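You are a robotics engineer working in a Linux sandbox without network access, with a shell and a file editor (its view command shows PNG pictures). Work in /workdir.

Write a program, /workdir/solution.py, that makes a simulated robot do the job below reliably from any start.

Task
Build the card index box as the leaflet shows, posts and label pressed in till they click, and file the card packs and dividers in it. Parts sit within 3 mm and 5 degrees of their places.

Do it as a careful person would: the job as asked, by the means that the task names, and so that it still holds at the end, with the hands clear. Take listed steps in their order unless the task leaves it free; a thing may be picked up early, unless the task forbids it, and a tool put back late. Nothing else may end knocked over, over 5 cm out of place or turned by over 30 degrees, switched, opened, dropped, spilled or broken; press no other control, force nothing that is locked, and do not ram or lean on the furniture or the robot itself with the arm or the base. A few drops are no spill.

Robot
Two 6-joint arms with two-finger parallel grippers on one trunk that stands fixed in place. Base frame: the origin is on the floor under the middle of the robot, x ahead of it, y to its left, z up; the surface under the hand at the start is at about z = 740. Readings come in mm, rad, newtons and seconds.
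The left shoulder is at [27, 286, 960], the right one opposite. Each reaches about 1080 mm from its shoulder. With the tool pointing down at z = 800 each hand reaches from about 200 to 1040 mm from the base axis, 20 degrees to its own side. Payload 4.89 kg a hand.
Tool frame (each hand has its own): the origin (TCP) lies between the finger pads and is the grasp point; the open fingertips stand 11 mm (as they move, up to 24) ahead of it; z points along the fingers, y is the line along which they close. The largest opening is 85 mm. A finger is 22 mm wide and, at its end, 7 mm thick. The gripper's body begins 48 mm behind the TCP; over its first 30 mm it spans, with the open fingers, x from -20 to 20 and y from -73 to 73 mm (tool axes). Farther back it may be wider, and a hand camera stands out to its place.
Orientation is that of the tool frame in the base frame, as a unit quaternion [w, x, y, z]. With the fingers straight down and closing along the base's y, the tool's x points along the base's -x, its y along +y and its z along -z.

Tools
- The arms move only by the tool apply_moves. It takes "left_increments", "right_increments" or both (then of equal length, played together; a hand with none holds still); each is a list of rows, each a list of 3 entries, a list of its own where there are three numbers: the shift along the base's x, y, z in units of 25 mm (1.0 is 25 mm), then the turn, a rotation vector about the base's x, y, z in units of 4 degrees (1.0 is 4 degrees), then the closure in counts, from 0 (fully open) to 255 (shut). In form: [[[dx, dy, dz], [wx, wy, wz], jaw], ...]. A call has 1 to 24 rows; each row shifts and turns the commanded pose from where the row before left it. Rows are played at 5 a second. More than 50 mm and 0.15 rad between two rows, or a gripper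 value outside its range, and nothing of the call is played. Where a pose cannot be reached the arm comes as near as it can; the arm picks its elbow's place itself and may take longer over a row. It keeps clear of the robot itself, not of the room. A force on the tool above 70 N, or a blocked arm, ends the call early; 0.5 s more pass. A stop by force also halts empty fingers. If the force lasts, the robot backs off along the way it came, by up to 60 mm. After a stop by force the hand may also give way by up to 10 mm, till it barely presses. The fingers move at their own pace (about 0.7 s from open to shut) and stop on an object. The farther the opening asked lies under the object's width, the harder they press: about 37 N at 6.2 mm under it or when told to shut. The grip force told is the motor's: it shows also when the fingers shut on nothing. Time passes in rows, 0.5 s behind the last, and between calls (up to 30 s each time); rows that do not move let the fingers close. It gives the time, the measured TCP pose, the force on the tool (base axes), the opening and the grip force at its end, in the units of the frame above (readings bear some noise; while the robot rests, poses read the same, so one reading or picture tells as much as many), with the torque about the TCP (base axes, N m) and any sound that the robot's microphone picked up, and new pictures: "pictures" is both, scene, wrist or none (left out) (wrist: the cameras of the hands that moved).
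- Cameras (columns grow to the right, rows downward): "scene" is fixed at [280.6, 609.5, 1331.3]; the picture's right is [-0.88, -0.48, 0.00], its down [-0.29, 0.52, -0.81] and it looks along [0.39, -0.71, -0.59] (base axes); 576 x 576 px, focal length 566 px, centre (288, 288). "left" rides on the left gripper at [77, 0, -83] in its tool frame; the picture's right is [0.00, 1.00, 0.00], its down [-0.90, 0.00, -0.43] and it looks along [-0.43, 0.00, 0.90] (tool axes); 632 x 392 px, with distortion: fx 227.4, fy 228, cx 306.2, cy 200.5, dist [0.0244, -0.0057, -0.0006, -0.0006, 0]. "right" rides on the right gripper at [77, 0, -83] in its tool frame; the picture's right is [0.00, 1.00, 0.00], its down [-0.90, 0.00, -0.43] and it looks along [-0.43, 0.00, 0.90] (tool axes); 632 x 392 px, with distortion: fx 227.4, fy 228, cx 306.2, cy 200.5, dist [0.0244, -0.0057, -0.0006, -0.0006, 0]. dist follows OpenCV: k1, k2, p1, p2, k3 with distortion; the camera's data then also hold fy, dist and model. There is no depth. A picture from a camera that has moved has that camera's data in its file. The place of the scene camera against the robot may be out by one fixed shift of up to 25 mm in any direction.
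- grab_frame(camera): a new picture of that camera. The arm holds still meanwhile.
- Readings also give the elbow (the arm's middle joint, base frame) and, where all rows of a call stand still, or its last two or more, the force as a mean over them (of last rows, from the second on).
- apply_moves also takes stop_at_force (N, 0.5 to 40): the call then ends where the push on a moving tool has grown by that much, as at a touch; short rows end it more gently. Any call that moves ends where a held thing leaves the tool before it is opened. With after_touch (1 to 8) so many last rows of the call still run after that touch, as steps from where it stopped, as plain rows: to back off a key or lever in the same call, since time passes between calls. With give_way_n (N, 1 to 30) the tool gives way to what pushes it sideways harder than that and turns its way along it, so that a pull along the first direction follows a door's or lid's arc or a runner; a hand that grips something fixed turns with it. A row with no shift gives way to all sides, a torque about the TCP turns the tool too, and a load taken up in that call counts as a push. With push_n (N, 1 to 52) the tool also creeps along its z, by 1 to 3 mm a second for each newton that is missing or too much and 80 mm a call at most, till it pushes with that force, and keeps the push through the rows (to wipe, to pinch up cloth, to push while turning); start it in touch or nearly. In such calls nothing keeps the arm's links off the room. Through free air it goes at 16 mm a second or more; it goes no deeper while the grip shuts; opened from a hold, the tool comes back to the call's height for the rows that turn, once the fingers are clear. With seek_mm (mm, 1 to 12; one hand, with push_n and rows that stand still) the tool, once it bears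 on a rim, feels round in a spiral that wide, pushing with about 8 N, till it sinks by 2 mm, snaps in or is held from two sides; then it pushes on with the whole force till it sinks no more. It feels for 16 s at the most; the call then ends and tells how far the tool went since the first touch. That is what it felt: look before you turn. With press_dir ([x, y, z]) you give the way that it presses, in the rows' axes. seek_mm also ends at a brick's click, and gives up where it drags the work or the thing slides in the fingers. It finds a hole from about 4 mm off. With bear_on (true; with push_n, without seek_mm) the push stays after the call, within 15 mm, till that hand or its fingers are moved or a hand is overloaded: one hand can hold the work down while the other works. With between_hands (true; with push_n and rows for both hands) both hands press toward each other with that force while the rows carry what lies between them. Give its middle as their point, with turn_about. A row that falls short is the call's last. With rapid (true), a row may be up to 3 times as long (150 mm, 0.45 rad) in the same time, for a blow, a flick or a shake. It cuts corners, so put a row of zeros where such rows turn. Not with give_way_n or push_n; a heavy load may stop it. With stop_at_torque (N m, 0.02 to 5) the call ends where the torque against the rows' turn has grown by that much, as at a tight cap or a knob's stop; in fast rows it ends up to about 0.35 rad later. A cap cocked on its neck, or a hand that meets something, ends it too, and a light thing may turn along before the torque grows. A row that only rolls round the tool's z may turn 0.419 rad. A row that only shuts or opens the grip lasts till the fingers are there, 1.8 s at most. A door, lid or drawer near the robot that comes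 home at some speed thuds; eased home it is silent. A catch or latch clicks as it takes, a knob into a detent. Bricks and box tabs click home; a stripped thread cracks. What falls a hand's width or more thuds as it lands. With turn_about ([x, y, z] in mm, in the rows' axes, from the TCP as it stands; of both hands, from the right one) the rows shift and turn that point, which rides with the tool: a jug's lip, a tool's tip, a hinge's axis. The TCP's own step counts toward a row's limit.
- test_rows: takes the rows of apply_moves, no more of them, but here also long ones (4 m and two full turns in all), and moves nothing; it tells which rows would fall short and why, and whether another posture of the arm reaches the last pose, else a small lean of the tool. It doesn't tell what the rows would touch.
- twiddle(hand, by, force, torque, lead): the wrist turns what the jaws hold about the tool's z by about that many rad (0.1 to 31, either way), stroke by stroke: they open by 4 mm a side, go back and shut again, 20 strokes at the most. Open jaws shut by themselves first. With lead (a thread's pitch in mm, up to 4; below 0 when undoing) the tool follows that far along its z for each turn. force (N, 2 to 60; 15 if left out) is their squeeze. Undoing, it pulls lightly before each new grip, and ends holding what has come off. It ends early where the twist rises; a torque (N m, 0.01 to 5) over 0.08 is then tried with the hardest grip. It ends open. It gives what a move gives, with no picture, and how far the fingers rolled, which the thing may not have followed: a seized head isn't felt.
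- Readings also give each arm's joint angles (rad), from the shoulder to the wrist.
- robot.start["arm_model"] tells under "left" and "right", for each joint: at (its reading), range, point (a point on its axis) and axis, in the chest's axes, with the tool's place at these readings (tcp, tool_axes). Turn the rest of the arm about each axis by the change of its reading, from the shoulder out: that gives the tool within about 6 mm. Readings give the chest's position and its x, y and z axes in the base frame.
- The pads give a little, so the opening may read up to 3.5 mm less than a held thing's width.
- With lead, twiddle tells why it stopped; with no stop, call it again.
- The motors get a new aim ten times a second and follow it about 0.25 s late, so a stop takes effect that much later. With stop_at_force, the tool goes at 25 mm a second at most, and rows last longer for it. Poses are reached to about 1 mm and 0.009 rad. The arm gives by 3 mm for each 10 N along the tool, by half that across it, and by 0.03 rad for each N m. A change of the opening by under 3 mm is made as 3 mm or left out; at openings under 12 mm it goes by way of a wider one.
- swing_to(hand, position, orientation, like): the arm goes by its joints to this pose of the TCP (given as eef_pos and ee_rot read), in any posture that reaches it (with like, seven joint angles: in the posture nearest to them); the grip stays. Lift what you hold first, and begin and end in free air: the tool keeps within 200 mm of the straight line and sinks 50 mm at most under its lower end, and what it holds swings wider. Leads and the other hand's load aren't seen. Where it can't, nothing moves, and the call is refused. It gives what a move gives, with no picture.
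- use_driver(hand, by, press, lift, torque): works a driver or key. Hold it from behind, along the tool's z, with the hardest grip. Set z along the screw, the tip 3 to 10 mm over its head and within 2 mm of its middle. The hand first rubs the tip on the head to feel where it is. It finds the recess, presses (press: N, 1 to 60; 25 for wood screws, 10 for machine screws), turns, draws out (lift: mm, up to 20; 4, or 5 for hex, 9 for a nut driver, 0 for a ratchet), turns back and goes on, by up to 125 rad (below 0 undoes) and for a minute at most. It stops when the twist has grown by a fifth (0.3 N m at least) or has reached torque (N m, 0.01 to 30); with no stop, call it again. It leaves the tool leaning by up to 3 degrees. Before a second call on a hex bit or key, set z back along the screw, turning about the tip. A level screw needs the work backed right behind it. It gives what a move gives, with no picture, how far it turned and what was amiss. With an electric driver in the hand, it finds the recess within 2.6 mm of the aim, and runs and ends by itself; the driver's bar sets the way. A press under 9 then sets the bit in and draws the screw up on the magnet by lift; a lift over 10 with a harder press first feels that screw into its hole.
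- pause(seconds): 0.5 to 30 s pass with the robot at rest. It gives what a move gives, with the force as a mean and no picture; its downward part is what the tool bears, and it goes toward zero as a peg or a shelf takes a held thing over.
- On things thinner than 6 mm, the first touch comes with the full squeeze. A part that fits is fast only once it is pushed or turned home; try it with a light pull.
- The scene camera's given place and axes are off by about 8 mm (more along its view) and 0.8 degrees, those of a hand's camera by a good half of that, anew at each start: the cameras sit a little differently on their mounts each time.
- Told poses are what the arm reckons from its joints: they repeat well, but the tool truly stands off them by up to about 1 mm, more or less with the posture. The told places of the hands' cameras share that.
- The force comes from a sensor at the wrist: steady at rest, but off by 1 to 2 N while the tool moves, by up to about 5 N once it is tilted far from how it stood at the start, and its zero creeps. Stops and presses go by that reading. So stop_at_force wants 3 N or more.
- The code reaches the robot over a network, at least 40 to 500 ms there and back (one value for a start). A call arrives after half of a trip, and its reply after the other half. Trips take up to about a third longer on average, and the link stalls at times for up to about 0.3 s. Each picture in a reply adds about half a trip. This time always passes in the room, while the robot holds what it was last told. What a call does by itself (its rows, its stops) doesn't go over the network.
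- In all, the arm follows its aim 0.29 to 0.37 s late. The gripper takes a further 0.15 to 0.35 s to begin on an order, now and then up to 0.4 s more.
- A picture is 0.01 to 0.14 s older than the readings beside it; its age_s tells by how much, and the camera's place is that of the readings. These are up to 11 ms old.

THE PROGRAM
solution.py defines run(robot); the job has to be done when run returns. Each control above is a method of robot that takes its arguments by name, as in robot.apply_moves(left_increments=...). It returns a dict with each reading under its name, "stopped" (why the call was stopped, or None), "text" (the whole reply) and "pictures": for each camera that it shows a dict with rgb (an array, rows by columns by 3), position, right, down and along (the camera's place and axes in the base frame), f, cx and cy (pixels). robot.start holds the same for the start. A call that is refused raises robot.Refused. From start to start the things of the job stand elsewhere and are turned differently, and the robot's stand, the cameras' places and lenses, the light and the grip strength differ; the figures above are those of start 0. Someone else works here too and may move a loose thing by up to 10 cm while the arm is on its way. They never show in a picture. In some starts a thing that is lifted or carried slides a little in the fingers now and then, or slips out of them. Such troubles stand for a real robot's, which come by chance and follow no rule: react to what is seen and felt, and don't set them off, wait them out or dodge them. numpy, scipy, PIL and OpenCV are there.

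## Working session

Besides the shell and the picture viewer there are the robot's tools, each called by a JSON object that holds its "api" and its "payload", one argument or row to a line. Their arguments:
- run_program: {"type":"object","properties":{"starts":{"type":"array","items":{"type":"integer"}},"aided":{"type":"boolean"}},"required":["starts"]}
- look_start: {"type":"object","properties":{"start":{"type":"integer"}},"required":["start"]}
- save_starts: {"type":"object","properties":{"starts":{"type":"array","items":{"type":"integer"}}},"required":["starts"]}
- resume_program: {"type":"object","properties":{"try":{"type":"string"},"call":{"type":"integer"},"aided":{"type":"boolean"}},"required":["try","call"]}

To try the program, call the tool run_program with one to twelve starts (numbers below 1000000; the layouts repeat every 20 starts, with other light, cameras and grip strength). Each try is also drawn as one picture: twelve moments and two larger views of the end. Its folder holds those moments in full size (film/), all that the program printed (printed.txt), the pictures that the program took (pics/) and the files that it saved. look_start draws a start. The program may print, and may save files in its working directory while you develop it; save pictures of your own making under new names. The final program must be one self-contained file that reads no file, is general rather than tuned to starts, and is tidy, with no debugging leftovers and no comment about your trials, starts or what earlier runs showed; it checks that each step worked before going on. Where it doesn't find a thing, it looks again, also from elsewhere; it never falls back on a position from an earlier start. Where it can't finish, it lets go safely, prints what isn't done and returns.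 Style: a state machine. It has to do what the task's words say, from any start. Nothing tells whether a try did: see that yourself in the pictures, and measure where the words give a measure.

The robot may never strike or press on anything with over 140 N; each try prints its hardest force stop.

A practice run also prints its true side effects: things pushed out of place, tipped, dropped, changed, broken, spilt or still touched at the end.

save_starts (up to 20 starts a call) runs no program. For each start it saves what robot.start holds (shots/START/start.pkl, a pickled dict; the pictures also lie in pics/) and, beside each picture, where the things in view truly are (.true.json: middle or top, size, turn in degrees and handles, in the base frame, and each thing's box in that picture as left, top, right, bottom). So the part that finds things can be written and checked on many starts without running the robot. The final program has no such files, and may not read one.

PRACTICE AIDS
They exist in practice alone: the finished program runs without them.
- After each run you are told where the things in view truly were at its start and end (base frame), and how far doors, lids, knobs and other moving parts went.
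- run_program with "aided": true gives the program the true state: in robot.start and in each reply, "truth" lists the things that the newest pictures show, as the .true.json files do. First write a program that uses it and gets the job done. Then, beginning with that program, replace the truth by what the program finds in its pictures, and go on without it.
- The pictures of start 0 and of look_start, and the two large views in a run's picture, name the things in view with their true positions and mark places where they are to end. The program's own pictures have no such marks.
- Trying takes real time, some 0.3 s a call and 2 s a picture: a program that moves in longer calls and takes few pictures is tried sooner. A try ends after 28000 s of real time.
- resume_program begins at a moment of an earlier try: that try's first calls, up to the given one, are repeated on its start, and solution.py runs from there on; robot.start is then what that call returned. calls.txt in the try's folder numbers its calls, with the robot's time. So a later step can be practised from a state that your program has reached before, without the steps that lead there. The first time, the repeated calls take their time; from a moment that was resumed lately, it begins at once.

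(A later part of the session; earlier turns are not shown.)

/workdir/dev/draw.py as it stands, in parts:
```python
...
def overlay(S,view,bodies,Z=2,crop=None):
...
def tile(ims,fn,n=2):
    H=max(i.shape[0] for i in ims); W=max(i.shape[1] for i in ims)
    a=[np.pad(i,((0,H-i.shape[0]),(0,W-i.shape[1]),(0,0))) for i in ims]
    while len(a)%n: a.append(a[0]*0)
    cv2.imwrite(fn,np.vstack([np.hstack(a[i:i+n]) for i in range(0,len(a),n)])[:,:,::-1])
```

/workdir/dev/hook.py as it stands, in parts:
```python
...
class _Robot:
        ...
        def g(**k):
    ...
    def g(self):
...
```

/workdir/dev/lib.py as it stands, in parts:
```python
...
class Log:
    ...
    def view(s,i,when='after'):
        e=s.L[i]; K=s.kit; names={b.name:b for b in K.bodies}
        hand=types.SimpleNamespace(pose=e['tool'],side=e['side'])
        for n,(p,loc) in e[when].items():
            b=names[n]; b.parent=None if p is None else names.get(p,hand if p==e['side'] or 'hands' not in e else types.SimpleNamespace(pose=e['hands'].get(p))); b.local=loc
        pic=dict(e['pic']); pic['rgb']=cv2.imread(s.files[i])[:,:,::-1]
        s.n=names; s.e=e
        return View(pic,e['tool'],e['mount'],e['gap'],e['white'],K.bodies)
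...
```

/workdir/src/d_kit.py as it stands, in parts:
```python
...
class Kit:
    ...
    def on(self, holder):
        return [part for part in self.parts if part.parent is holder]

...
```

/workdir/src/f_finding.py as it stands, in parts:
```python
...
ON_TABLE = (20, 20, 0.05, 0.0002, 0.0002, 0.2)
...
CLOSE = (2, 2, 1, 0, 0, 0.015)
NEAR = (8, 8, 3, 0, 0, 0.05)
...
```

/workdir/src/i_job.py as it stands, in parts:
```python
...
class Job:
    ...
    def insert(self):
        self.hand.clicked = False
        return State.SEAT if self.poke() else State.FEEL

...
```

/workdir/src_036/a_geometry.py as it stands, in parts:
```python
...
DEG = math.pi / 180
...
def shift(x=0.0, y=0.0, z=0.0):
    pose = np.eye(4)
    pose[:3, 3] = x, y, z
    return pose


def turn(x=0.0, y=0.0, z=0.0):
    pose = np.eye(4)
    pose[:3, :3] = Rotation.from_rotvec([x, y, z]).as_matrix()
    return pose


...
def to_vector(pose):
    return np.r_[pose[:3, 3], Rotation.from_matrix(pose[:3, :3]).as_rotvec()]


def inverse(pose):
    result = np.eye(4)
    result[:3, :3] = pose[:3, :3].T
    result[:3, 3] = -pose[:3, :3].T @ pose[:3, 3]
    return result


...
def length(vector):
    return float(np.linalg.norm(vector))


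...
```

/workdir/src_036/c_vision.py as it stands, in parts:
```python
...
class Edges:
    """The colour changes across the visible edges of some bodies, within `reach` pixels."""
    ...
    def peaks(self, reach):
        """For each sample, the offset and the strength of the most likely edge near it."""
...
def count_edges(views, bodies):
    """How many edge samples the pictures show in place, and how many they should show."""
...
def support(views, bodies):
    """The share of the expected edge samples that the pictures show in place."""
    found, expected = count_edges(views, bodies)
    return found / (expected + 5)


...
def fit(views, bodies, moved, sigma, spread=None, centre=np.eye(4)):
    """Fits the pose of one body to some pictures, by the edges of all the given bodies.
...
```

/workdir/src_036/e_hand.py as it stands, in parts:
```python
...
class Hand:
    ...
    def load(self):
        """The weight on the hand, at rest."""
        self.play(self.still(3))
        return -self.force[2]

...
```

View /workdir/pics/a.png

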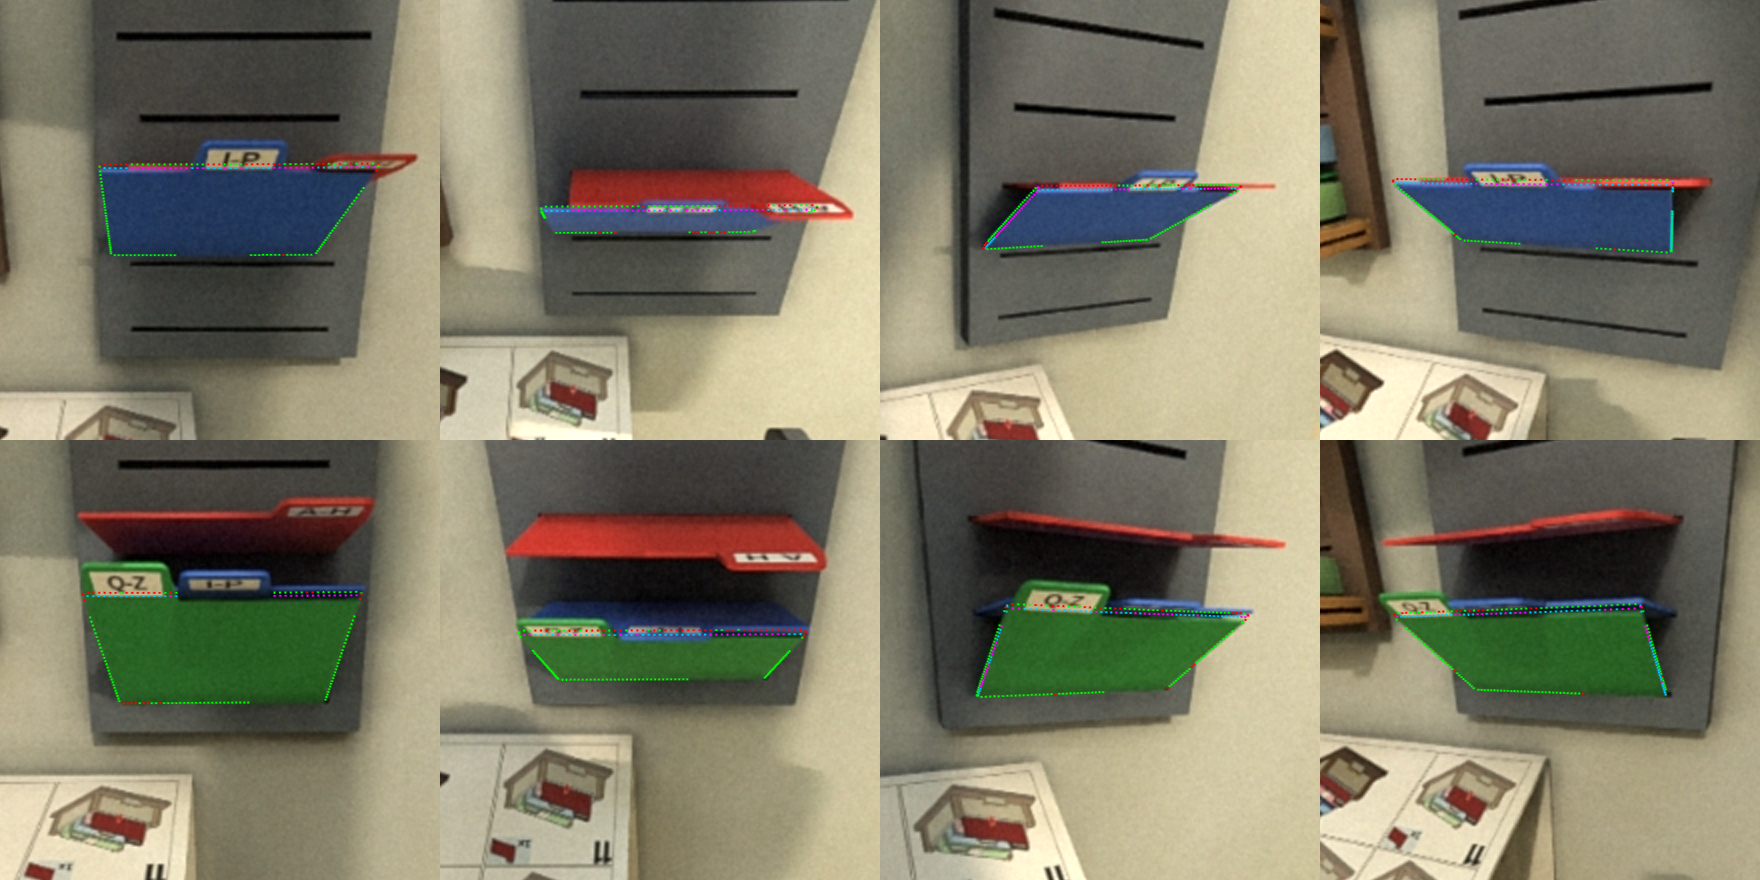

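```bash
cd /workdir; head -3 runs/040_start216/calls.txt; sed -n '333,336p' runs/040_start216/calls.txt | cut -c1-200; python3 - <<'E'
import glob,re,collections
R=collections.defaultdict(list)
for f in glob.glob('/workdir/runs/03[1-7]_start*/trace.txt')+glob.glob('/workdir/runs/02[4-7]_start*/trace.txt'):
    st=None; prev=None
    for l in open(f):
        if l[0]!=' ' and l.strip(): st=' '.join(l.split()[:-1]); prev=None
        m=re.match(r'\s+fit (base|card rack|panel rack) \d+ sup ([\d.]+)',l)
        if m and st.split()[0] in('CARRY','ALIGN','SETTLE','CHECK','STRAIGHTEN','FIND'):
            if prev is None: prev=float(m[2])
            else: R[st].append(max(prev,float(m[2])-0.05)); prev=None
        elif 'look' in l: prev=None
import numpy as np
for k,v in sorted(R.items(),key=lambda kv:np.percentile(kv[1],10))[:22]: print(k,len(v),np.sort(v)[:6].round(2),np.median(v).round(2))
E
```

```text
1 2.1 s apply_moves
2 4.6 s apply_moves
3 5.7 s apply_moves
333 790.4 s apply_moves
334 791.6 s apply_moves
335 801.6 s apply_moves
336 806.4 s apply_movesTraceback (most recent call last):
  File "<stdin>", line 8, in <module>
AttributeError: 'NoneType' object has no attribute 'split'
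```

```bash
cd /workdir; cat > dev/t30.py <<'E'
import glob,re,collections,sys
import numpy as np
R=collections.defaultdict(list)
for pat in sys.argv[1:]:
  for f in glob.glob('/workdir/runs/%s_start*/trace.txt'%pat):
    st='?'; prev=None
    for l in open(f):
        if l[0]!=' ' and l.strip(): st=' '.join(l.split()[:-1]) or '?'; prev=None
        m=re.match(r'\s+fit (base|card rack|panel rack) \d+ sup ([\d.]+)',l)
        if m and st.split()[0] in('CARRY','ALIGN','SETTLE','CHECK','STRAIGHTEN','FIND'):
            if prev is None: prev=float(m[2])
            elif prev>=0: R[st].append(max(prev,float(m[2])-0.05)); prev=-1
        elif 'look' in l: prev=None
for k,v in sorted(R.items(),key=lambda kv:np.percentile(kv[1],10))[:22]: print(k,len(v),np.sort(v)[:6].round(2),np.median(v).round(2))
E
python3 dev/t30.py '03[1-7]' '02[67]'
```

```text
CHECK blue 9 [0.22 0.23 0.25 0.27 0.47 0.5 ] 0.47
ALIGN pink pack 11 [0.56 0.58 0.63 0.66 0.67 0.68] 0.68
FIND pink 5 [0.58 0.59 0.76 0.81 0.93] 0.76
CHECK blue divider 41 [0.2  0.26 0.55 0.59 0.59 0.61] 0.78
ALIGN red divider 12 [0.54 0.6  0.64 0.68 0.71 0.72] 0.76
CHECK pink pack 12 [0.61 0.61 0.63 0.64 0.7  0.7 ] 0.7
FIND back 14 [0.53 0.61 0.64 0.65 0.68 0.71] 0.82
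STRAIGHTEN red divider 80 [0.52 0.54 0.55 0.55 0.56 0.58] 0.73
SETTLE pink pack 11 [0.59 0.63 0.65 0.65 0.66 0.66] 0.66
FIND label 8 [0.62 0.65 0.66 0.77 0.79 0.81] 0.78
FIND blue pack 12 [0.64 0.65 0.65 0.69 0.73 0.74] 0.76
ALIGN blue divider 11 [0.6  0.65 0.66 0.75 0.77 0.77] 0.77
STRAIGHTEN blue divider 71 [0.63 0.63 0.63 0.64 0.65 0.65] 0.73
FIND post 3 13 [0.62 0.65 0.67 0.69 0.71 0.71] 0.71
FIND post 4 13 [0.64 0.65 0.67 0.68 0.7  0.73] 0.75
FIND post 1 13 [0.65 0.66 0.66 0.7  0.71 0.73] 0.73
STRAIGHTEN green divider 74 [0.58 0.59 0.59 0.6  0.6  0.65] 0.76
CHECK red divider 37 [0.63 0.65 0.65 0.65 0.67 0.68] 0.75
FIND pink pack 11 [0.66 0.67 0.67 0.71 0.79 0.81] 0.81
CHECK green divider 31 [0.64 0.65 0.65 0.68 0.69 0.69] 0.75
FIND post 2 13 [0.64 0.69 0.69 0.69 0.7  0.71] 0.73
FIND label holder 13 [0.65 0.69 0.7  0.71 0.72 0.72] 0.73
```

```bash
cd /workdir/dev; cat draw.py; cat > t31.py <<'E'
from lib import *
import sys
rows=[]
for run in sorted(glob.glob('/workdir/runs/03[1-7]_start*'))+['/workdir/runs/040_start216']:
    try: g=Log(run)
    except Exception as e: continue
    if len(g.files)!=len(g.L): print('skip',run,len(g.files),len(g.L)); continue
    for i,e in enumerate(g.L):
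        if e['state'] in('align','settle','straighten') and e['part'] in('pink pack','red divider'):
            v=g.view(i); K=g.kit
            b=[K.base]+[p for p in K.on(K.base) if p.kind.sway<0.04]
            per=[count_edges([v],[x]) for x in b]
            rows.append((support([v],b),run.split('/')[-1],i,e['state'],e['part'],' '.join('%d/%d'%p for p in per)))
for r in sorted(rows)[:40]: print('%.2f'%r[0],*r[1:])
E
python3 t31.py
```

```text
import numpy as np, cv2
def overlay(S,view,bodies,Z=2,crop=None):
    im=cv2.resize(np.clip(view.rgb*1.2,0,255).astype(np.uint8),None,fx=Z,fy=Z,interpolation=cv2.INTER_CUBIC)
    for b in bodies:
        if not b.known: continue
        e=S.Edges(view,[b],1.5)
        if not len(e.points): continue
        off,st=e.peaks(1.5); px=view.project(e.points)[0]
        for p,o,s,x in zip(px,off,st,e.expected):
            c=(0,255,0) if s>0 and abs(o)<.8 else (255,0,0)
            if not x: c=(0,200,255) if c[1] else (255,0,255)
            cv2.circle(im,tuple(np.rint(((p+.5)*Z-.5)*8).astype(int)),4 if Z<3 else 8,c,-1,cv2.LINE_AA,3)
    if crop: im=im[crop[1]*Z:crop[3]*Z,crop[0]*Z:crop[2]*Z]
    return im
def tile(ims,fn,n=2):
    H=max(i.shape[0] for i in ims); W=max(i.shape[1] for i in ims)
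    a=[np.pad(i,((0,H-i.shape[0]),(0,W-i.shape[1]),(0,0))) for i in ims]
    while len(a)%n: a.append(a[0]*0)
    cv2.imwrite(fn,np.vstack([np.hstack(a[i:i+n]) for i in range(0,len(a),n)])[:,:,::-1])
skip /workdir/runs/032_start2 3 0
skip /workdir/runs/033_start13 42 41
skip /workdir/runs/034_start13 26 25
skip /workdir/runs/035_start13 26 25
0.15 040_start216 251 align pink pack 1/18 12/118 31/108 3/88 6/69 0/0 18/114 19/82
0.19 040_start216 203 align pink pack 0/17 9/117 27/98 9/91 4/65 0/0 38/115 25/88
0.19 040_start216 263 align pink pack 2/18 11/120 29/149 0/89 26/114 0/0 41/120 23/87
0.21 040_start216 215 align pink pack 1/16 5/115 35/104 6/89 18/69 0/0 38/117 25/87
0.25 040_start216 229 align pink pack 29/70 26/188 3/25 37/190 38/104 32/137 4/82 48/81
0.26 040_start216 205 align pink pack 38/75 22/188 3/23 37/190 48/104 31/146 7/82 48/81
0.27 040_start216 217 align pink pack 0/0 14/141 0/23 50/145 30/98 31/108 3/79 53/71
0.27 040_start216 253 align pink pack 0/0 17/137 0/24 52/141 34/98 27/106 1/67 42/61
0.28 040_start216 265 align pink pack 0/0 3/139 0/23 46/143 45/98 30/107 1/67 57/71
0.30 040_start216 218 align pink pack 5/18 87/179 37/110 30/178 0/40 0/0 29/101 28/84
0.31 040_start216 227 align pink pack 73/159 43/161 46/117 53/155 1/44 0/0 36/123 14/92
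0.31 040_start216 266 align pink pack 3/16 89/179 47/110 31/179 0/40 0/0 29/101 25/85
0.31 040_start216 206 align pink pack 36/57 89/183 36/110 31/182 0/40 0/0 26/101 22/85
0.32 040_start216 255 align pink pack 28/148 39/110 6/49 39/129 18/121 98/148 13/74 30/74
0.32 040_start216 241 align pink pack 0/0 26/141 0/23 56/142 47/97 28/106 3/79 54/71
0.33 040_start216 254 align pink pack 2/17 107/183 40/110 34/180 0/40 0/0 24/103 29/85
0.33 040_start216 204 align pink pack 39/82 7/34 60/156 4/17 41/123 0/0 25/109 24/80
0.34 040_start216 264 align pink pack 71/86 1/7 67/180 0/0 28/138 0/0 21/97 14/79
0.34 040_start216 242 align pink pack 68/88 108/183 27/110 23/182 0/40 0/0 20/101 26/85
0.35 040_start216 240 align pink pack 63/83 0/9 84/180 0/0 21/144 0/0 22/98 20/79
0.36 040_start216 230 align pink pack 71/162 109/183 32/98 21/182 1/39 0/0 25/101 45/85
0.37 040_start216 239 align pink pack 121/160 80/157 31/116 33/155 1/42 0/0 26/120 21/91
0.38 040_start216 228 align pink pack 28/78 13/22 55/164 3/8 58/129 0/0 40/102 26/80
0.39 040_start216 216 align pink pack 69/86 0/10 90/180 0/0 30/138 0/0 25/97 17/79
0.40 040_start216 252 align pink pack 42/81 9/29 77/156 6/12 48/124 0/0 27/107 27/80
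0.46 040_start216 245 align pink pack 45/45 3/3 22/25 6/21 0/0 23/146 29/65 39/57
0.48 040_start216 238 align pink pack 43/44 3/3 21/25 21/23 1/1 27/146 25/65 37/58
0.49 040_start216 262 align pink pack 43/45 3/3 21/26 19/21 1/1 26/146 29/65 37/57
0.49 040_start216 233 align pink pack 44/44 3/3 21/26 18/23 1/1 22/146 32/65 42/58
0.49 040_start216 221 align pink pack 44/44 3/3 22/26 21/22 1/1 25/146 29/65 37/56
0.49 040_start216 257 align pink pack 43/44 2/2 20/27 21/22 0/0 23/146 35/65 38/57
0.50 040_start216 226 align pink pack 45/45 2/2 20/27 2/23 0/0 25/146 37/65 53/58
0.50 040_start216 202 align pink pack 44/44 3/3 21/25 19/24 2/2 30/146 29/65 36/56
0.50 036_start2 88 straighten red divider 50/68 18/39 0/5 35/49 36/40 47/119 19/74 21/71 73/129
0.53 040_start216 209 align pink pack 43/44 2/2 20/24 19/21 2/2 32/146 36/65 39/56
0.54 036_start2 90 straighten red divider 52/69 30/39 2/7 36/47 37/41 49/117 6/74 24/70 85/129
0.54 040_start216 250 align pink pack 44/44 2/2 21/27 5/22 0/0 24/146 48/65 54/57
0.55 036_start2 81 align red divider 69/120 29/39 7/8 15/20 27/44 54/119 9/74 38/76 90/115
0.55 036_start2 92 straighten red divider 52/69 30/39 4/5 38/48 37/41 50/118 6/74 28/71 84/129
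0.55 040_start216 214 align pink pack 45/45 4/4 22/28 4/23 0/0 37/146 45/66 49/58
```

```bash
cd /workdir/dev; python3 - <<'E'
from lib import *
ims=[]
for run,i in (('040_start216',202),('036_start2',81),('036_start2',88)):
    g=Log(run); v=g.view(i); K=g.kit
    b=[K.base]+[p for p in K.on(K.base) if p.kind.sway<0.04]
    ims.append(np.ascontiguousarray(overlay(S,v,b,2,[80,0,560,392])))
tile(ims,'/workdir/pics/a.png',2)
E
```

```text
(no output)
```

View /workdir/pics/a.png

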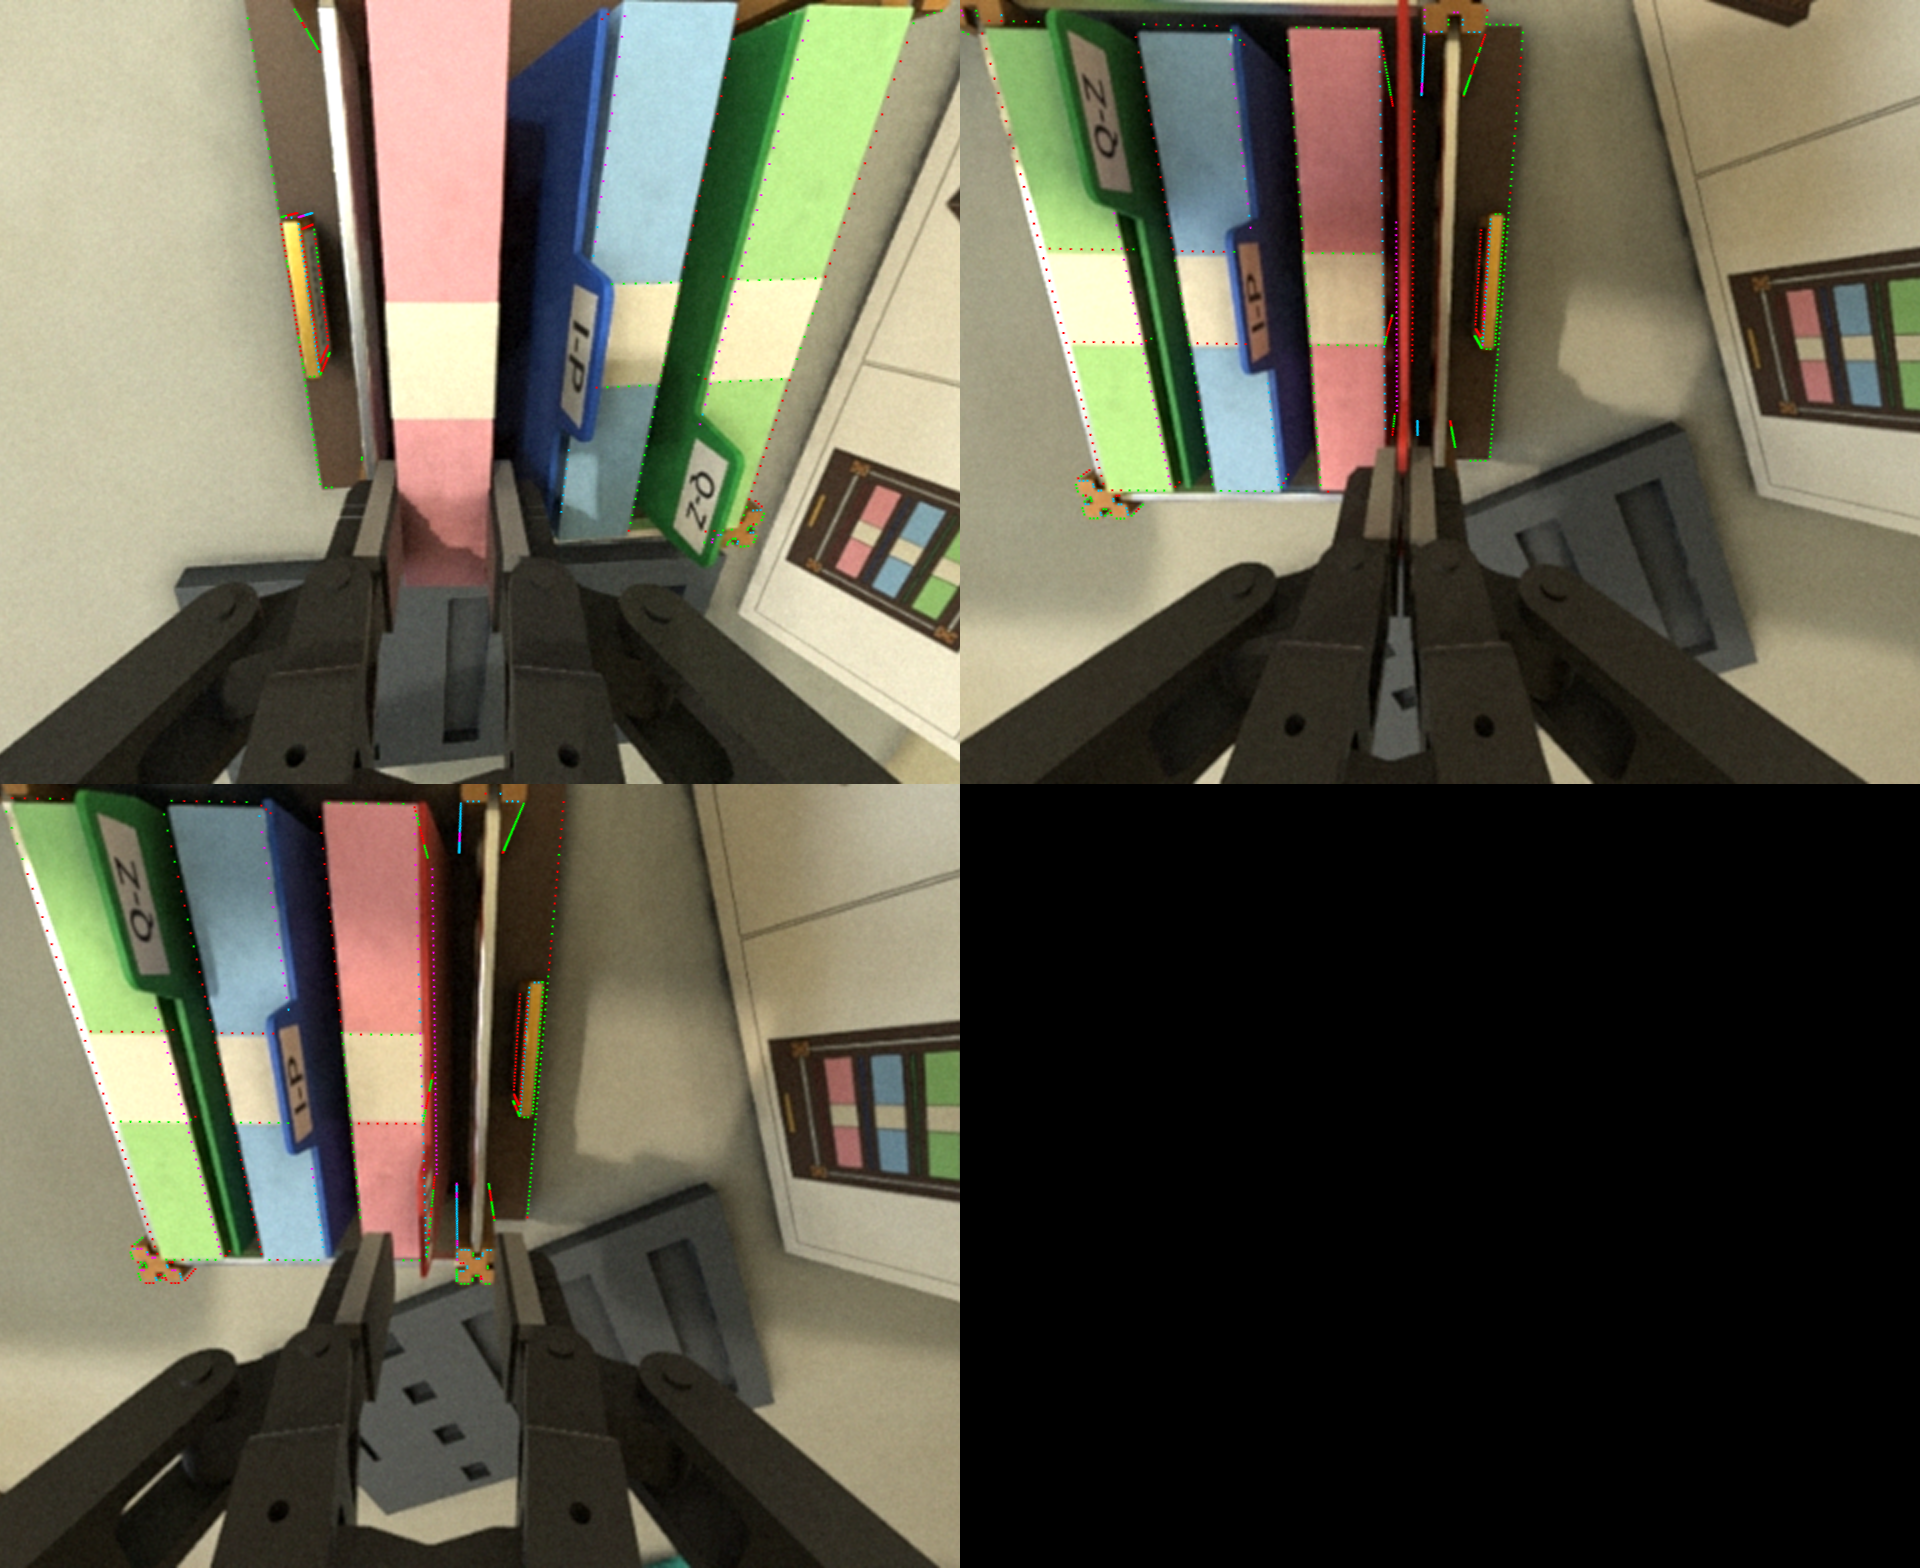

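```bash
cd /workdir/dev; cat > t32.py <<'E'
from lib import *
import sys
rng=np.random.default_rng(int(sys.argv[1]))
def stats(v,K,holder):
    out={}
    for b in [holder]+[p for p in K.on(holder) if p.kind.sway<0.04]:
        e=Edges(v,[b],4); rate=np.linalg.norm(e.rate,axis=1)
        off,st=e.peaks(1.5); off4,st4=e.peaks(4)
        out[b.name]=(e.expected,rate,off,st,off4,st4)
    return out
rows=[]
runs=sorted(glob.glob('/workdir/runs/03[167]_start*'))+['/workdir/runs/040_start216']
for run in runs[int(sys.argv[1])::2]:
    g=Log(run)
    if len(g.files)!=len(g.L): continue
    n=0
    for i,e in enumerate(g.L):
        if e['state'] not in('align','settle','straighten','carry','check','find'): continue
        if e['state']=='straighten' and rng.random()<0.6: continue
        if e['tool'][2,3]>1000: continue
        v=g.view(i); K=g.kit
        holder=K.base if e['state']!='find' else g.n[e['part']].rack
        true=holder.local; rec=dict(run=run.split('/')[-1],i=i,state=e['state'],part=e['part'],holder=holder.name,true=stats(v,K,holder),false=[])
        bodies=[holder]+[p for p in K.on(holder) if p.kind.sway<0.04]
        for k in range(2):
            a=rng.uniform(0,2*np.pi); d=rng.uniform(12,60)
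            pri=true@shift(d*np.cos(a),d*np.sin(a))@turn(z=rng.normal()*3*DEG*(k%2))
            for spread in (CLOSE,NEAR):
                holder.local=pri; fit([v],bodies,holder,ON_TABLE,spread)
                err=to_vector(inverse(true)@holder.local)
                if length(err[:2])>2.5: rec['false'].append((spread is NEAR,err,stats(v,K,holder)))
        holder.local=true
        rows.append(rec)
    print(run,len(rows),flush=True)
pickle.dump(rows,open('/tmp/t32_%s.pkl'%sys.argv[1],'wb'))
E
export OMP_NUM_THREADS=1; (timeout 550 python3 t32.py 0 & timeout 550 python3 t32.py 1; wait)
```

```text
/workdir/runs/031_start114 73
/workdir/runs/031_start13 87
/workdir/runs/031_start15 124
/workdir/runs/031_start2 157
/workdir/runs/036_start13 203
/workdir/runs/036_start15 231
/workdir/runs/036_start2 282
/workdir/runs/037_start200 310
/workdir/runs/037_start203 359
/workdir/runs/037_start207 386
/workdir/runs/037_start209 455
/workdir/runs/037_start212 459
/workdir/runs/040_start216 516
/workdir/runs/037_start216 529
```

```bash
cd /workdir/dev; cat > t33.py <<'E'
import pickle,numpy as np
rows=pickle.load(open('/tmp/t32_0.pkl','rb'))+pickle.load(open('/tmp/t32_1.pkl','rb'))
def cur(s,keep=lambda n:True):
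    f=sum(np.sum((st>0)&(abs(off)<.8)&ex) for n,(ex,rate,off,st,o4,s4) in s.items() if keep(n)); e=sum(v[0].sum() for n,v in s.items() if keep(n)); return f/(e+5)
def mm(s,t,keep=lambda n:True,px=.8):
    f=sum(np.sum((((st>0)&(abs(off)<px))|((s4>0)&(abs(o4)<t*rate)))&ex) for n,(ex,rate,off,st,o4,s4) in s.items() if keep(n)); e=sum(v[0].sum() for n,v in s.items() if keep(n)); return f/(e+5)
def mean(s,keep=lambda n:True):
    q=[(np.sum((st>0)&(abs(off)<.8)&ex),ex.sum()) for n,(ex,rate,off,st,o4,s4) in s.items() if keep(n)]
    w=np.sqrt([b for a,b in q]); return np.sum(w*[a/(b+2) for a,b in q])/max(w.sum(),1)
rigid=lambda n:'pack' not in n and 'label' not in n
nolabel=lambda n:'label' not in n
T={'cur':cur,'rigid':lambda s:cur(s,rigid),'nolabel':lambda s:cur(s,nolabel),'mm.6':lambda s:mm(s,.6),'mm1':lambda s:mm(s,1),'rigid mm.6':lambda s:mm(s,.6,rigid),'nolabel mm.6':lambda s:mm(s,.6,nolabel),'nolabel mm1':lambda s:mm(s,1,nolabel),
   'max':lambda s:max(cur(s),cur(s,rigid)),'sqrt':mean,'px1.5':lambda s:mm(s,0,px=1.5)}
for holder in ('base','card rack','panel rack'):
    R=[r for r in rows if r['holder']==holder and cur(r['true'])>0.44]
    print(holder,len(R),'dropped',[(r['run'],r['i'],r['state'],round(cur(r['true']),2)) for r in rows if r['holder']==holder and cur(r['true'])<=0.44][:12])
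    for k,f in T.items():
        t=np.sort([f(r['true']) for r in R]); fl=np.sort([f(s)-.05*near for r in R for near,err,s in r['false']])
        print('  %-13s true'%k,t[:4].round(2),np.percentile(t,[1,5,50]).round(2),' false',np.percentile(fl,[50,90,97,99,100]).round(2),' >p1: %.3f'%np.mean(fl>np.percentile(t,0.5)))
E
python3 t33.py
```

```text
base 841 dropped []
  cur           true [0.45 0.48 0.48 0.49] [0.5  0.64 0.82]  false [0.27 0.45 0.57 0.64 0.78]  >p1: 0.066
  rigid         true [0.41 0.42 0.45 0.46] [0.52 0.67 0.86]  false [0.26 0.47 0.59 0.66 0.78]  >p1: 0.082
  nolabel       true [0.51 0.52 0.55 0.56] [0.6  0.68 0.84]  false [0.27 0.46 0.58 0.65 0.78]  >p1: 0.032
  mm.6          true [0.5  0.57 0.58 0.58] [0.61 0.69 0.85]  false [0.29 0.47 0.58 0.65 0.78]  >p1: 0.028
  mm1           true [0.54 0.65 0.66 0.7 ] [0.72 0.79 0.91]  false [0.36 0.55 0.65 0.71 0.86]  >p1: 0.012
  rigid mm.6    true [0.48 0.48 0.49 0.49] [0.59 0.71 0.89]  false [0.27 0.48 0.61 0.67 0.78]  >p1: 0.074
  nolabel mm.6  true [0.51 0.6  0.61 0.61] [0.65 0.73 0.88]  false [0.29 0.49 0.6  0.66 0.78]  >p1: 0.020
  nolabel mm1   true [0.55 0.66 0.68 0.7 ] [0.78 0.82 0.94]  false [0.36 0.56 0.66 0.72 0.86]  >p1: 0.008
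  max           true [0.5  0.55 0.57 0.58] [0.62 0.7  0.86]  false [0.28 0.47 0.59 0.66 0.78]  >p1: 0.029
  sqrt          true [0.46 0.48 0.48 0.49] [0.54 0.62 0.79]  false [0.26 0.41 0.51 0.59 0.78]  >p1: 0.031
  px1.5         true [0.66 0.69 0.72 0.72] [0.76 0.83 0.93]  false [0.4  0.59 0.67 0.73 0.85]  >p1: 0.009
card rack 106 dropped [('036_start13', 94, 'find', np.float64(0.13)), ('037_start216', 69, 'find', np.float64(0.36)), ('031_start13', 80, 'find', np.float64(0.29))]
  cur           true [0.61 0.63 0.64 0.64] [0.63 0.65 0.73]  false [0.18 0.33 0.43 0.44 0.51]  >p1: 0.000
  rigid         true [0.52 0.53 0.55 0.55] [0.53 0.56 0.7 ]  false [0.17 0.35 0.43 0.48 0.59]  >p1: 0.010
  nolabel       true [0.6  0.61 0.61 0.61] [0.61 0.62 0.74]  false [0.18 0.34 0.42 0.47 0.54]  >p1: 0.000
  mm.6          true [0.64 0.64 0.66 0.66] [0.64 0.67 0.79]  false [0.2  0.35 0.43 0.49 0.59]  >p1: 0.000
  mm1           true [0.7  0.71 0.71 0.72] [0.71 0.74 0.85]  false [0.26 0.43 0.51 0.57 0.68]  >p1: 0.000
  rigid mm.6    true [0.55 0.55 0.57 0.58] [0.56 0.6  0.74]  false [0.18 0.37 0.45 0.5  0.67]  >p1: 0.010
  nolabel mm.6  true [0.62 0.62 0.64 0.65] [0.62 0.66 0.8 ]  false [0.2  0.36 0.44 0.51 0.64]  >p1: 0.002
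  nolabel mm1   true [0.69 0.7  0.71 0.71] [0.7  0.72 0.87]  false [0.26 0.45 0.52 0.61 0.72]  >p1: 0.002
  max           true [0.61 0.64 0.64 0.65] [0.64 0.66 0.74]  false [0.19 0.36 0.44 0.48 0.59]  >p1: 0.000
  sqrt          true [0.59 0.61 0.61 0.63] [0.61 0.64 0.74]  false [0.18 0.33 0.42 0.45 0.49]  >p1: 0.000
  px1.5         true [0.69 0.7  0.7  0.71] [0.7  0.73 0.86]  false [0.28 0.43 0.52 0.6  0.68]  >p1: 0.000
panel rack 95 dropped []
  cur           true [0.57 0.63 0.64 0.64] [0.63 0.67 0.87]  false [0.24 0.57 0.66 0.7  0.73]  >p1: 0.083
  rigid         true [0.57 0.63 0.64 0.64] [0.63 0.67 0.87]  false [0.24 0.57 0.66 0.7  0.73]  >p1: 0.083
  nolabel       true [0.57 0.63 0.64 0.64] [0.63 0.67 0.87]  false [0.24 0.57 0.66 0.7  0.73]  >p1: 0.083
  mm.6          true [0.58 0.64 0.64 0.65] [0.64 0.68 0.89]  false [0.25 0.58 0.66 0.7  0.73]  >p1: 0.080
  mm1           true [0.64 0.64 0.65 0.71] [0.64 0.72 0.91]  false [0.31 0.6  0.68 0.71 0.74]  >p1: 0.064
  rigid mm.6    true [0.58 0.64 0.64 0.65] [0.64 0.68 0.89]  false [0.25 0.58 0.66 0.7  0.73]  >p1: 0.080
  nolabel mm.6  true [0.58 0.64 0.64 0.65] [0.64 0.68 0.89]  false [0.25 0.58 0.66 0.7  0.73]  >p1: 0.080
  nolabel mm1   true [0.64 0.64 0.65 0.71] [0.64 0.72 0.91]  false [0.31 0.6  0.68 0.71 0.74]  >p1: 0.064
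  max           true [0.57 0.63 0.64 0.64] [0.63 0.67 0.87]  false [0.24 0.57 0.66 0.7  0.73]  >p1: 0.083
  sqrt          true [0.58 0.64 0.65 0.65] [0.64 0.69 0.88]  false [0.25 0.58 0.66 0.7  0.73]  >p1: 0.080
  px1.5         true [0.64 0.64 0.65 0.72] [0.64 0.73 0.91]  false [0.34 0.62 0.7  0.72 0.77]  >p1: 0.083
```

```bash
cd /workdir/dev; sed -i 's/out\[b.name\]=(e.expected,rate,off,st,off4,st4)/out[b.name]=(e.expected,e.rate@holder.pose[:3,:3],off,st,off4,st4,*e.peaks(3))/' t32.py; export OMP_NUM_THREADS=1; (timeout 550 python3 t32.py 0 & timeout 550 python3 t32.py 1; wait) >/dev/null
cat > t33.py <<'E'
import pickle,numpy as np
rows=pickle.load(open('/tmp/t32_0.pkl','rb'))+pickle.load(open('/tmp/t32_1.pkl','rb'))
def cat(s,keep=lambda n:True): return [np.concatenate(c) for c in zip(*[v for n,v in s.items() if keep(n)])]
def cur(s):
    ex,rate,off,st,o4,s4,o3,s3=cat(s); return np.sum((st>0)&(abs(off)<.8)&ex)/(ex.sum()+5)
def good(c,t,px):
    ex,rate,off,st,o4,s4,o3,s3=c
    return ex&(s3>0)&(abs(o3)<np.maximum(px,t*np.linalg.norm(rate,axis=1)))
def mm(s,t,px=.8):
    c=cat(s); return good(c,t,px).sum()/(c[0].sum()+5)
def dire(s,t,px=.8,k=10,p=.5):
    c=cat(s); g=good(c,t,px); w=c[1][:,:2]**2; w/=w.sum(1,keepdims=True)+1e-9
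    return ((g@w+k*p)/(c[0]@w+k)).min()
T={'cur':cur,'mm1':lambda s:mm(s,1),'mm.8':lambda s:mm(s,.8),'dir 0':lambda s:dire(s,0),'dir .7':lambda s:dire(s,.7),'dir 1':lambda s:dire(s,1),'dir 1 k5':lambda s:dire(s,1,k=5,p=0),'dir 1.3':lambda s:dire(s,1.3),'dir px1.5':lambda s:dire(s,0,1.5),'dir 1 px1':lambda s:dire(s,1,1.0)}
for holder in ('base','card rack','panel rack'):
    R=[r for r in rows if r['holder']==holder and cur(r['true'])>0.44]
    print(holder,len(R))
    for k,f in T.items():
        t=np.sort([f(r['true']) for r in R]); fl=np.sort([f(s)-.05*near for r in R for near,err,s in r['false']])
        print('  %-13s true'%k,t[:6].round(2),np.percentile(t,[1,5,50]).round(2),' false',np.percentile(fl,[50,90,97,99,100]).round(2),' >.5 .55 .6:',[round(float(np.mean(fl>x)),3) for x in (.5,.55,.6)])
    print([(r['run'],r['i'],r['state'],r['part'],round(dire(r['true'],1),2)) for r in sorted(R,key=lambda r:dire(r['true'],1))[:6]])
E
python3 t33.py
```

```text
base 841
  cur           true [0.45 0.48 0.48 0.49 0.49 0.49] [0.5  0.64 0.82]  false [0.27 0.45 0.57 0.64 0.78]  >.5 .55 .6: [0.06, 0.035, 0.02]
  mm1           true [0.52 0.65 0.65 0.67 0.69 0.71] [0.72 0.78 0.91]  false [0.35 0.54 0.64 0.7  0.87]  >.5 .55 .6: [0.152, 0.094, 0.056]
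  mm.8          true [0.48 0.63 0.63 0.64 0.64 0.65] [0.67 0.74 0.88]  false [0.31 0.5  0.61 0.68 0.82]  >.5 .55 .6: [0.098, 0.06, 0.032]
  dir 0         true [0.24 0.31 0.35 0.38 0.38 0.4 ] [0.44 0.51 0.75]  false [0.19 0.32 0.39 0.45 0.64]  >.5 .55 .6: [0.004, 0.001, 0.001]
  dir .7        true [0.24 0.38 0.41 0.43 0.44 0.46] [0.49 0.61 0.82]  false [0.23 0.36 0.44 0.5  0.69]  >.5 .55 .6: [0.01, 0.004, 0.002]
  dir 1         true [0.3  0.44 0.47 0.48 0.49 0.5 ] [0.57 0.7  0.88]  false [0.28 0.43 0.51 0.58 0.82]  >.5 .55 .6: [0.035, 0.016, 0.008]
  dir 1 k5      true [0.29 0.42 0.46 0.46 0.47 0.48] [0.56 0.69 0.88]  false [0.26 0.42 0.5  0.57 0.82]  >.5 .55 .6: [0.031, 0.015, 0.007]
  dir 1.3       true [0.44 0.52 0.53 0.54 0.55 0.55] [0.6  0.75 0.9 ]  false [0.33 0.5  0.58 0.65 0.85]  >.5 .55 .6: [0.093, 0.044, 0.021]
  dir px1.5     true [0.47 0.47 0.51 0.51 0.57 0.57] [0.59 0.71 0.89]  false [0.3  0.46 0.53 0.6  0.73]  >.5 .55 .6: [0.051, 0.022, 0.01]
  dir 1 px1     true [0.31 0.44 0.47 0.5  0.51 0.52] [0.58 0.7  0.88]  false [0.28 0.43 0.51 0.58 0.82]  >.5 .55 .6: [0.037, 0.017, 0.008]
[('031_start15', 82, 'carry', 'blue pack', np.float64(0.3)), ('031_start15', 25, 'align', 'post 1', np.float64(0.44)), ('031_start15', 75, 'align', 'green divider', np.float64(0.47)), ('031_start15', 76, 'carry', 'green divider', np.float64(0.48)), ('031_start15', 24, 'carry', 'post 1', np.float64(0.49)), ('031_start15', 77, 'align', 'green divider', np.float64(0.5))]
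card rack 106
  cur           true [0.61 0.63 0.64 0.64 0.64 0.65] [0.63 0.65 0.73]  false [0.18 0.33 0.43 0.44 0.51]  >.5 .55 .6: [0.002, 0.0, 0.0]
  mm1           true [0.7  0.7  0.71 0.72 0.73 0.74] [0.7  0.74 0.85]  false [0.26 0.43 0.5  0.57 0.68]  >.5 .55 .6: [0.034, 0.015, 0.01]
  mm.8          true [0.67 0.67 0.68 0.69 0.69 0.7 ] [0.67 0.7  0.83]  false [0.22 0.38 0.46 0.52 0.65]  >.5 .55 .6: [0.017, 0.01, 0.005]
  dir 0         true [0.44 0.47 0.49 0.5  0.57 0.57] [0.47 0.58 0.67]  false [0.13 0.24 0.3  0.38 0.45]  >.5 .55 .6: [0.0, 0.0, 0.0]
  dir .7        true [0.45 0.49 0.54 0.56 0.6  0.6 ] [0.5  0.61 0.75]  false [0.16 0.3  0.37 0.47 0.57]  >.5 .55 .6: [0.005, 0.002, 0.0]
  dir 1         true [0.53 0.53 0.6  0.61 0.65 0.69] [0.53 0.69 0.79]  false [0.2  0.37 0.43 0.52 0.62]  >.5 .55 .6: [0.017, 0.01, 0.002]
  dir 1 k5      true [0.52 0.52 0.59 0.6  0.65 0.68] [0.53 0.69 0.78]  false [0.19 0.36 0.43 0.51 0.62]  >.5 .55 .6: [0.017, 0.01, 0.002]
  dir 1.3       true [0.58 0.59 0.65 0.65 0.66 0.72] [0.59 0.73 0.81]  false [0.24 0.41 0.5  0.62 0.65]  >.5 .55 .6: [0.034, 0.019, 0.015]
  dir px1.5     true [0.48 0.52 0.57 0.59 0.65 0.69] [0.52 0.69 0.79]  false [0.21 0.36 0.42 0.53 0.63]  >.5 .55 .6: [0.017, 0.007, 0.002]
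  dir 1 px1     true [0.53 0.53 0.6  0.61 0.65 0.69] [0.53 0.69 0.79]  false [0.2  0.37 0.44 0.52 0.62]  >.5 .55 .6: [0.017, 0.01, 0.002]
[('036_start13', 92, 'find', 'pink pack', np.float64(0.53)), ('031_start13', 78, 'find', 'pink pack', np.float64(0.53)), ('036_start13', 62, 'find', 'blue pack', np.float64(0.6)), ('031_start13', 65, 'find', 'blue pack', np.float64(0.61)), ('037_start216', 28, 'find', 'post 4', np.float64(0.65)), ('037_start203', 28, 'find', 'post 4', np.float64(0.69))]
panel rack 95
  cur           true [0.57 0.63 0.64 0.64 0.65 0.68] [0.63 0.67 0.87]  false [0.24 0.57 0.66 0.7  0.73]  >.5 .55 .6: [0.182, 0.134, 0.083]
  mm1           true [0.64 0.64 0.65 0.71 0.72 0.73] [0.64 0.72 0.91]  false [0.32 0.61 0.68 0.71 0.74]  >.5 .55 .6: [0.244, 0.169, 0.107]
  mm.8          true [0.64 0.64 0.64 0.65 0.7  0.71] [0.64 0.71 0.9 ]  false [0.28 0.59 0.67 0.7  0.73]  >.5 .55 .6: [0.217, 0.147, 0.097]
  dir 0         true [0.42 0.48 0.53 0.53 0.53 0.53] [0.47 0.53 0.8 ]  false [0.14 0.24 0.46 0.51 0.56]  >.5 .55 .6: [0.013, 0.003, 0.0]
  dir .7        true [0.44 0.48 0.53 0.53 0.53 0.53] [0.48 0.53 0.85]  false [0.16 0.27 0.47 0.52 0.56]  >.5 .55 .6: [0.016, 0.003, 0.0]
  dir 1         true [0.47 0.5  0.53 0.53 0.53 0.54] [0.49 0.54 0.85]  false [0.19 0.34 0.49 0.53 0.57]  >.5 .55 .6: [0.024, 0.005, 0.0]
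  dir 1 k5      true [0.46 0.47 0.5  0.51 0.51 0.52] [0.47 0.52 0.85]  false [0.16 0.31 0.47 0.52 0.55]  >.5 .55 .6: [0.021, 0.0, 0.0]
  dir 1.3       true [0.5  0.53 0.53 0.54 0.54 0.55] [0.53 0.54 0.88]  false [0.22 0.39 0.52 0.57 0.62]  >.5 .55 .6: [0.038, 0.016, 0.005]
  dir px1.5     true [0.5  0.53 0.53 0.53 0.54 0.55] [0.53 0.55 0.85]  false [0.22 0.37 0.52 0.58 0.58]  >.5 .55 .6: [0.035, 0.016, 0.0]
  dir 1 px1     true [0.5  0.52 0.53 0.53 0.53 0.54] [0.52 0.54 0.85]  false [0.19 0.34 0.49 0.53 0.57]  >.5 .55 .6: [0.024, 0.005, 0.0]
[('036_start15', 74, 'find', 'blue divider', np.float64(0.47)), ('031_start15', 43, 'find', 'back panel', np.float64(0.5)), ('036_start15', 36, 'find', 'back panel', np.float64(0.53)), ('031_start13', 36, 'find', 'back panel', np.float64(0.53)), ('036_start13', 36, 'find', 'back panel', np.float64(0.53)), ('037_start200', 36, 'find', 'back panel', np.float64(0.54))]
```

```bash
cd /workdir/dev; cat >> t33.py <<'E'
print('-----')
for holder in ('base','card rack','panel rack'):
    R=[r for r in rows if r['holder']==holder and cur(r['true'])>0.44 and r['run']!='031_start15']
    for k,f in {'mm1':lambda s:mm(s,1),'dir':lambda s:dire(s,1,k=5,p=0),'avg':lambda s:(dire(s,1,k=5,p=0)+mm(s,1))/2}.items():
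        t=np.sort([f(r['true']) for r in R]); fl=np.sort([f(s)-.05*near for r in R for near,err,s in r['false']])
        print(holder,'  %-6s true'%k,t[:8].round(2),' false >.4 .45 .5 .55 .6:',[round(float(np.mean(fl>x)),3) for x in (.4,.45,.5,.55,.6)])
E
python3 t33.py | sed -n '/-----/,$p'
python3 - <<'E'
import sys; sys.path.insert(0,'/workdir/dev')
from lib import *
ims=[]
for run,i,h in (('036_start15',74,'panel rack'),('036_start13',36,'panel rack'),('036_start13',92,'card rack'),('037_start203',28,'card rack')):
    g=Log(run); v=g.view(i); K=g.kit; H=g.n[h]
    b=[H]+[p for p in K.on(H) if p.kind.sway<0.04]
    ims.append(np.ascontiguousarray(overlay(S,v,b,2,[80,0,560,392])))
tile(ims,'/workdir/pics/a.png',2)
E
```

```text
-----
base   mm1    true [0.71 0.71 0.72 0.72 0.73 0.74 0.74 0.75]  false >.4 .45 .5 .55 .6: [0.359, 0.238, 0.154, 0.094, 0.057]
base   dir    true [0.56 0.56 0.56 0.58 0.59 0.59 0.63 0.63]  false >.4 .45 .5 .55 .6: [0.132, 0.064, 0.031, 0.015, 0.007]
base   avg    true [0.66 0.68 0.69 0.69 0.7  0.7  0.71 0.71]  false >.4 .45 .5 .55 .6: [0.232, 0.124, 0.068, 0.03, 0.014]
card rack   mm1    true [0.7  0.7  0.71 0.72 0.73 0.74 0.74 0.74]  false >.4 .45 .5 .55 .6: [0.141, 0.089, 0.036, 0.016, 0.01]
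card rack   dir    true [0.52 0.52 0.59 0.6  0.65 0.68 0.7  0.71]  false >.4 .45 .5 .55 .6: [0.047, 0.029, 0.018, 0.01, 0.003]
card rack   avg    true [0.62 0.63 0.65 0.66 0.67 0.7  0.73 0.73]  false >.4 .45 .5 .55 .6: [0.081, 0.036, 0.021, 0.01, 0.008]
panel rack   mm1    true [0.64 0.64 0.65 0.71 0.73 0.73 0.73 0.74]  false >.4 .45 .5 .55 .6: [0.348, 0.275, 0.246, 0.17, 0.108]
panel rack   dir    true [0.46 0.5  0.51 0.51 0.52 0.52 0.53 0.53]  false >.4 .45 .5 .55 .6: [0.059, 0.051, 0.023, 0.0, 0.0]
panel rack   avg    true [0.58 0.58 0.58 0.62 0.62 0.62 0.63 0.63]  false >.4 .45 .5 .55 .6: [0.147, 0.085, 0.059, 0.017, 0.003]
```

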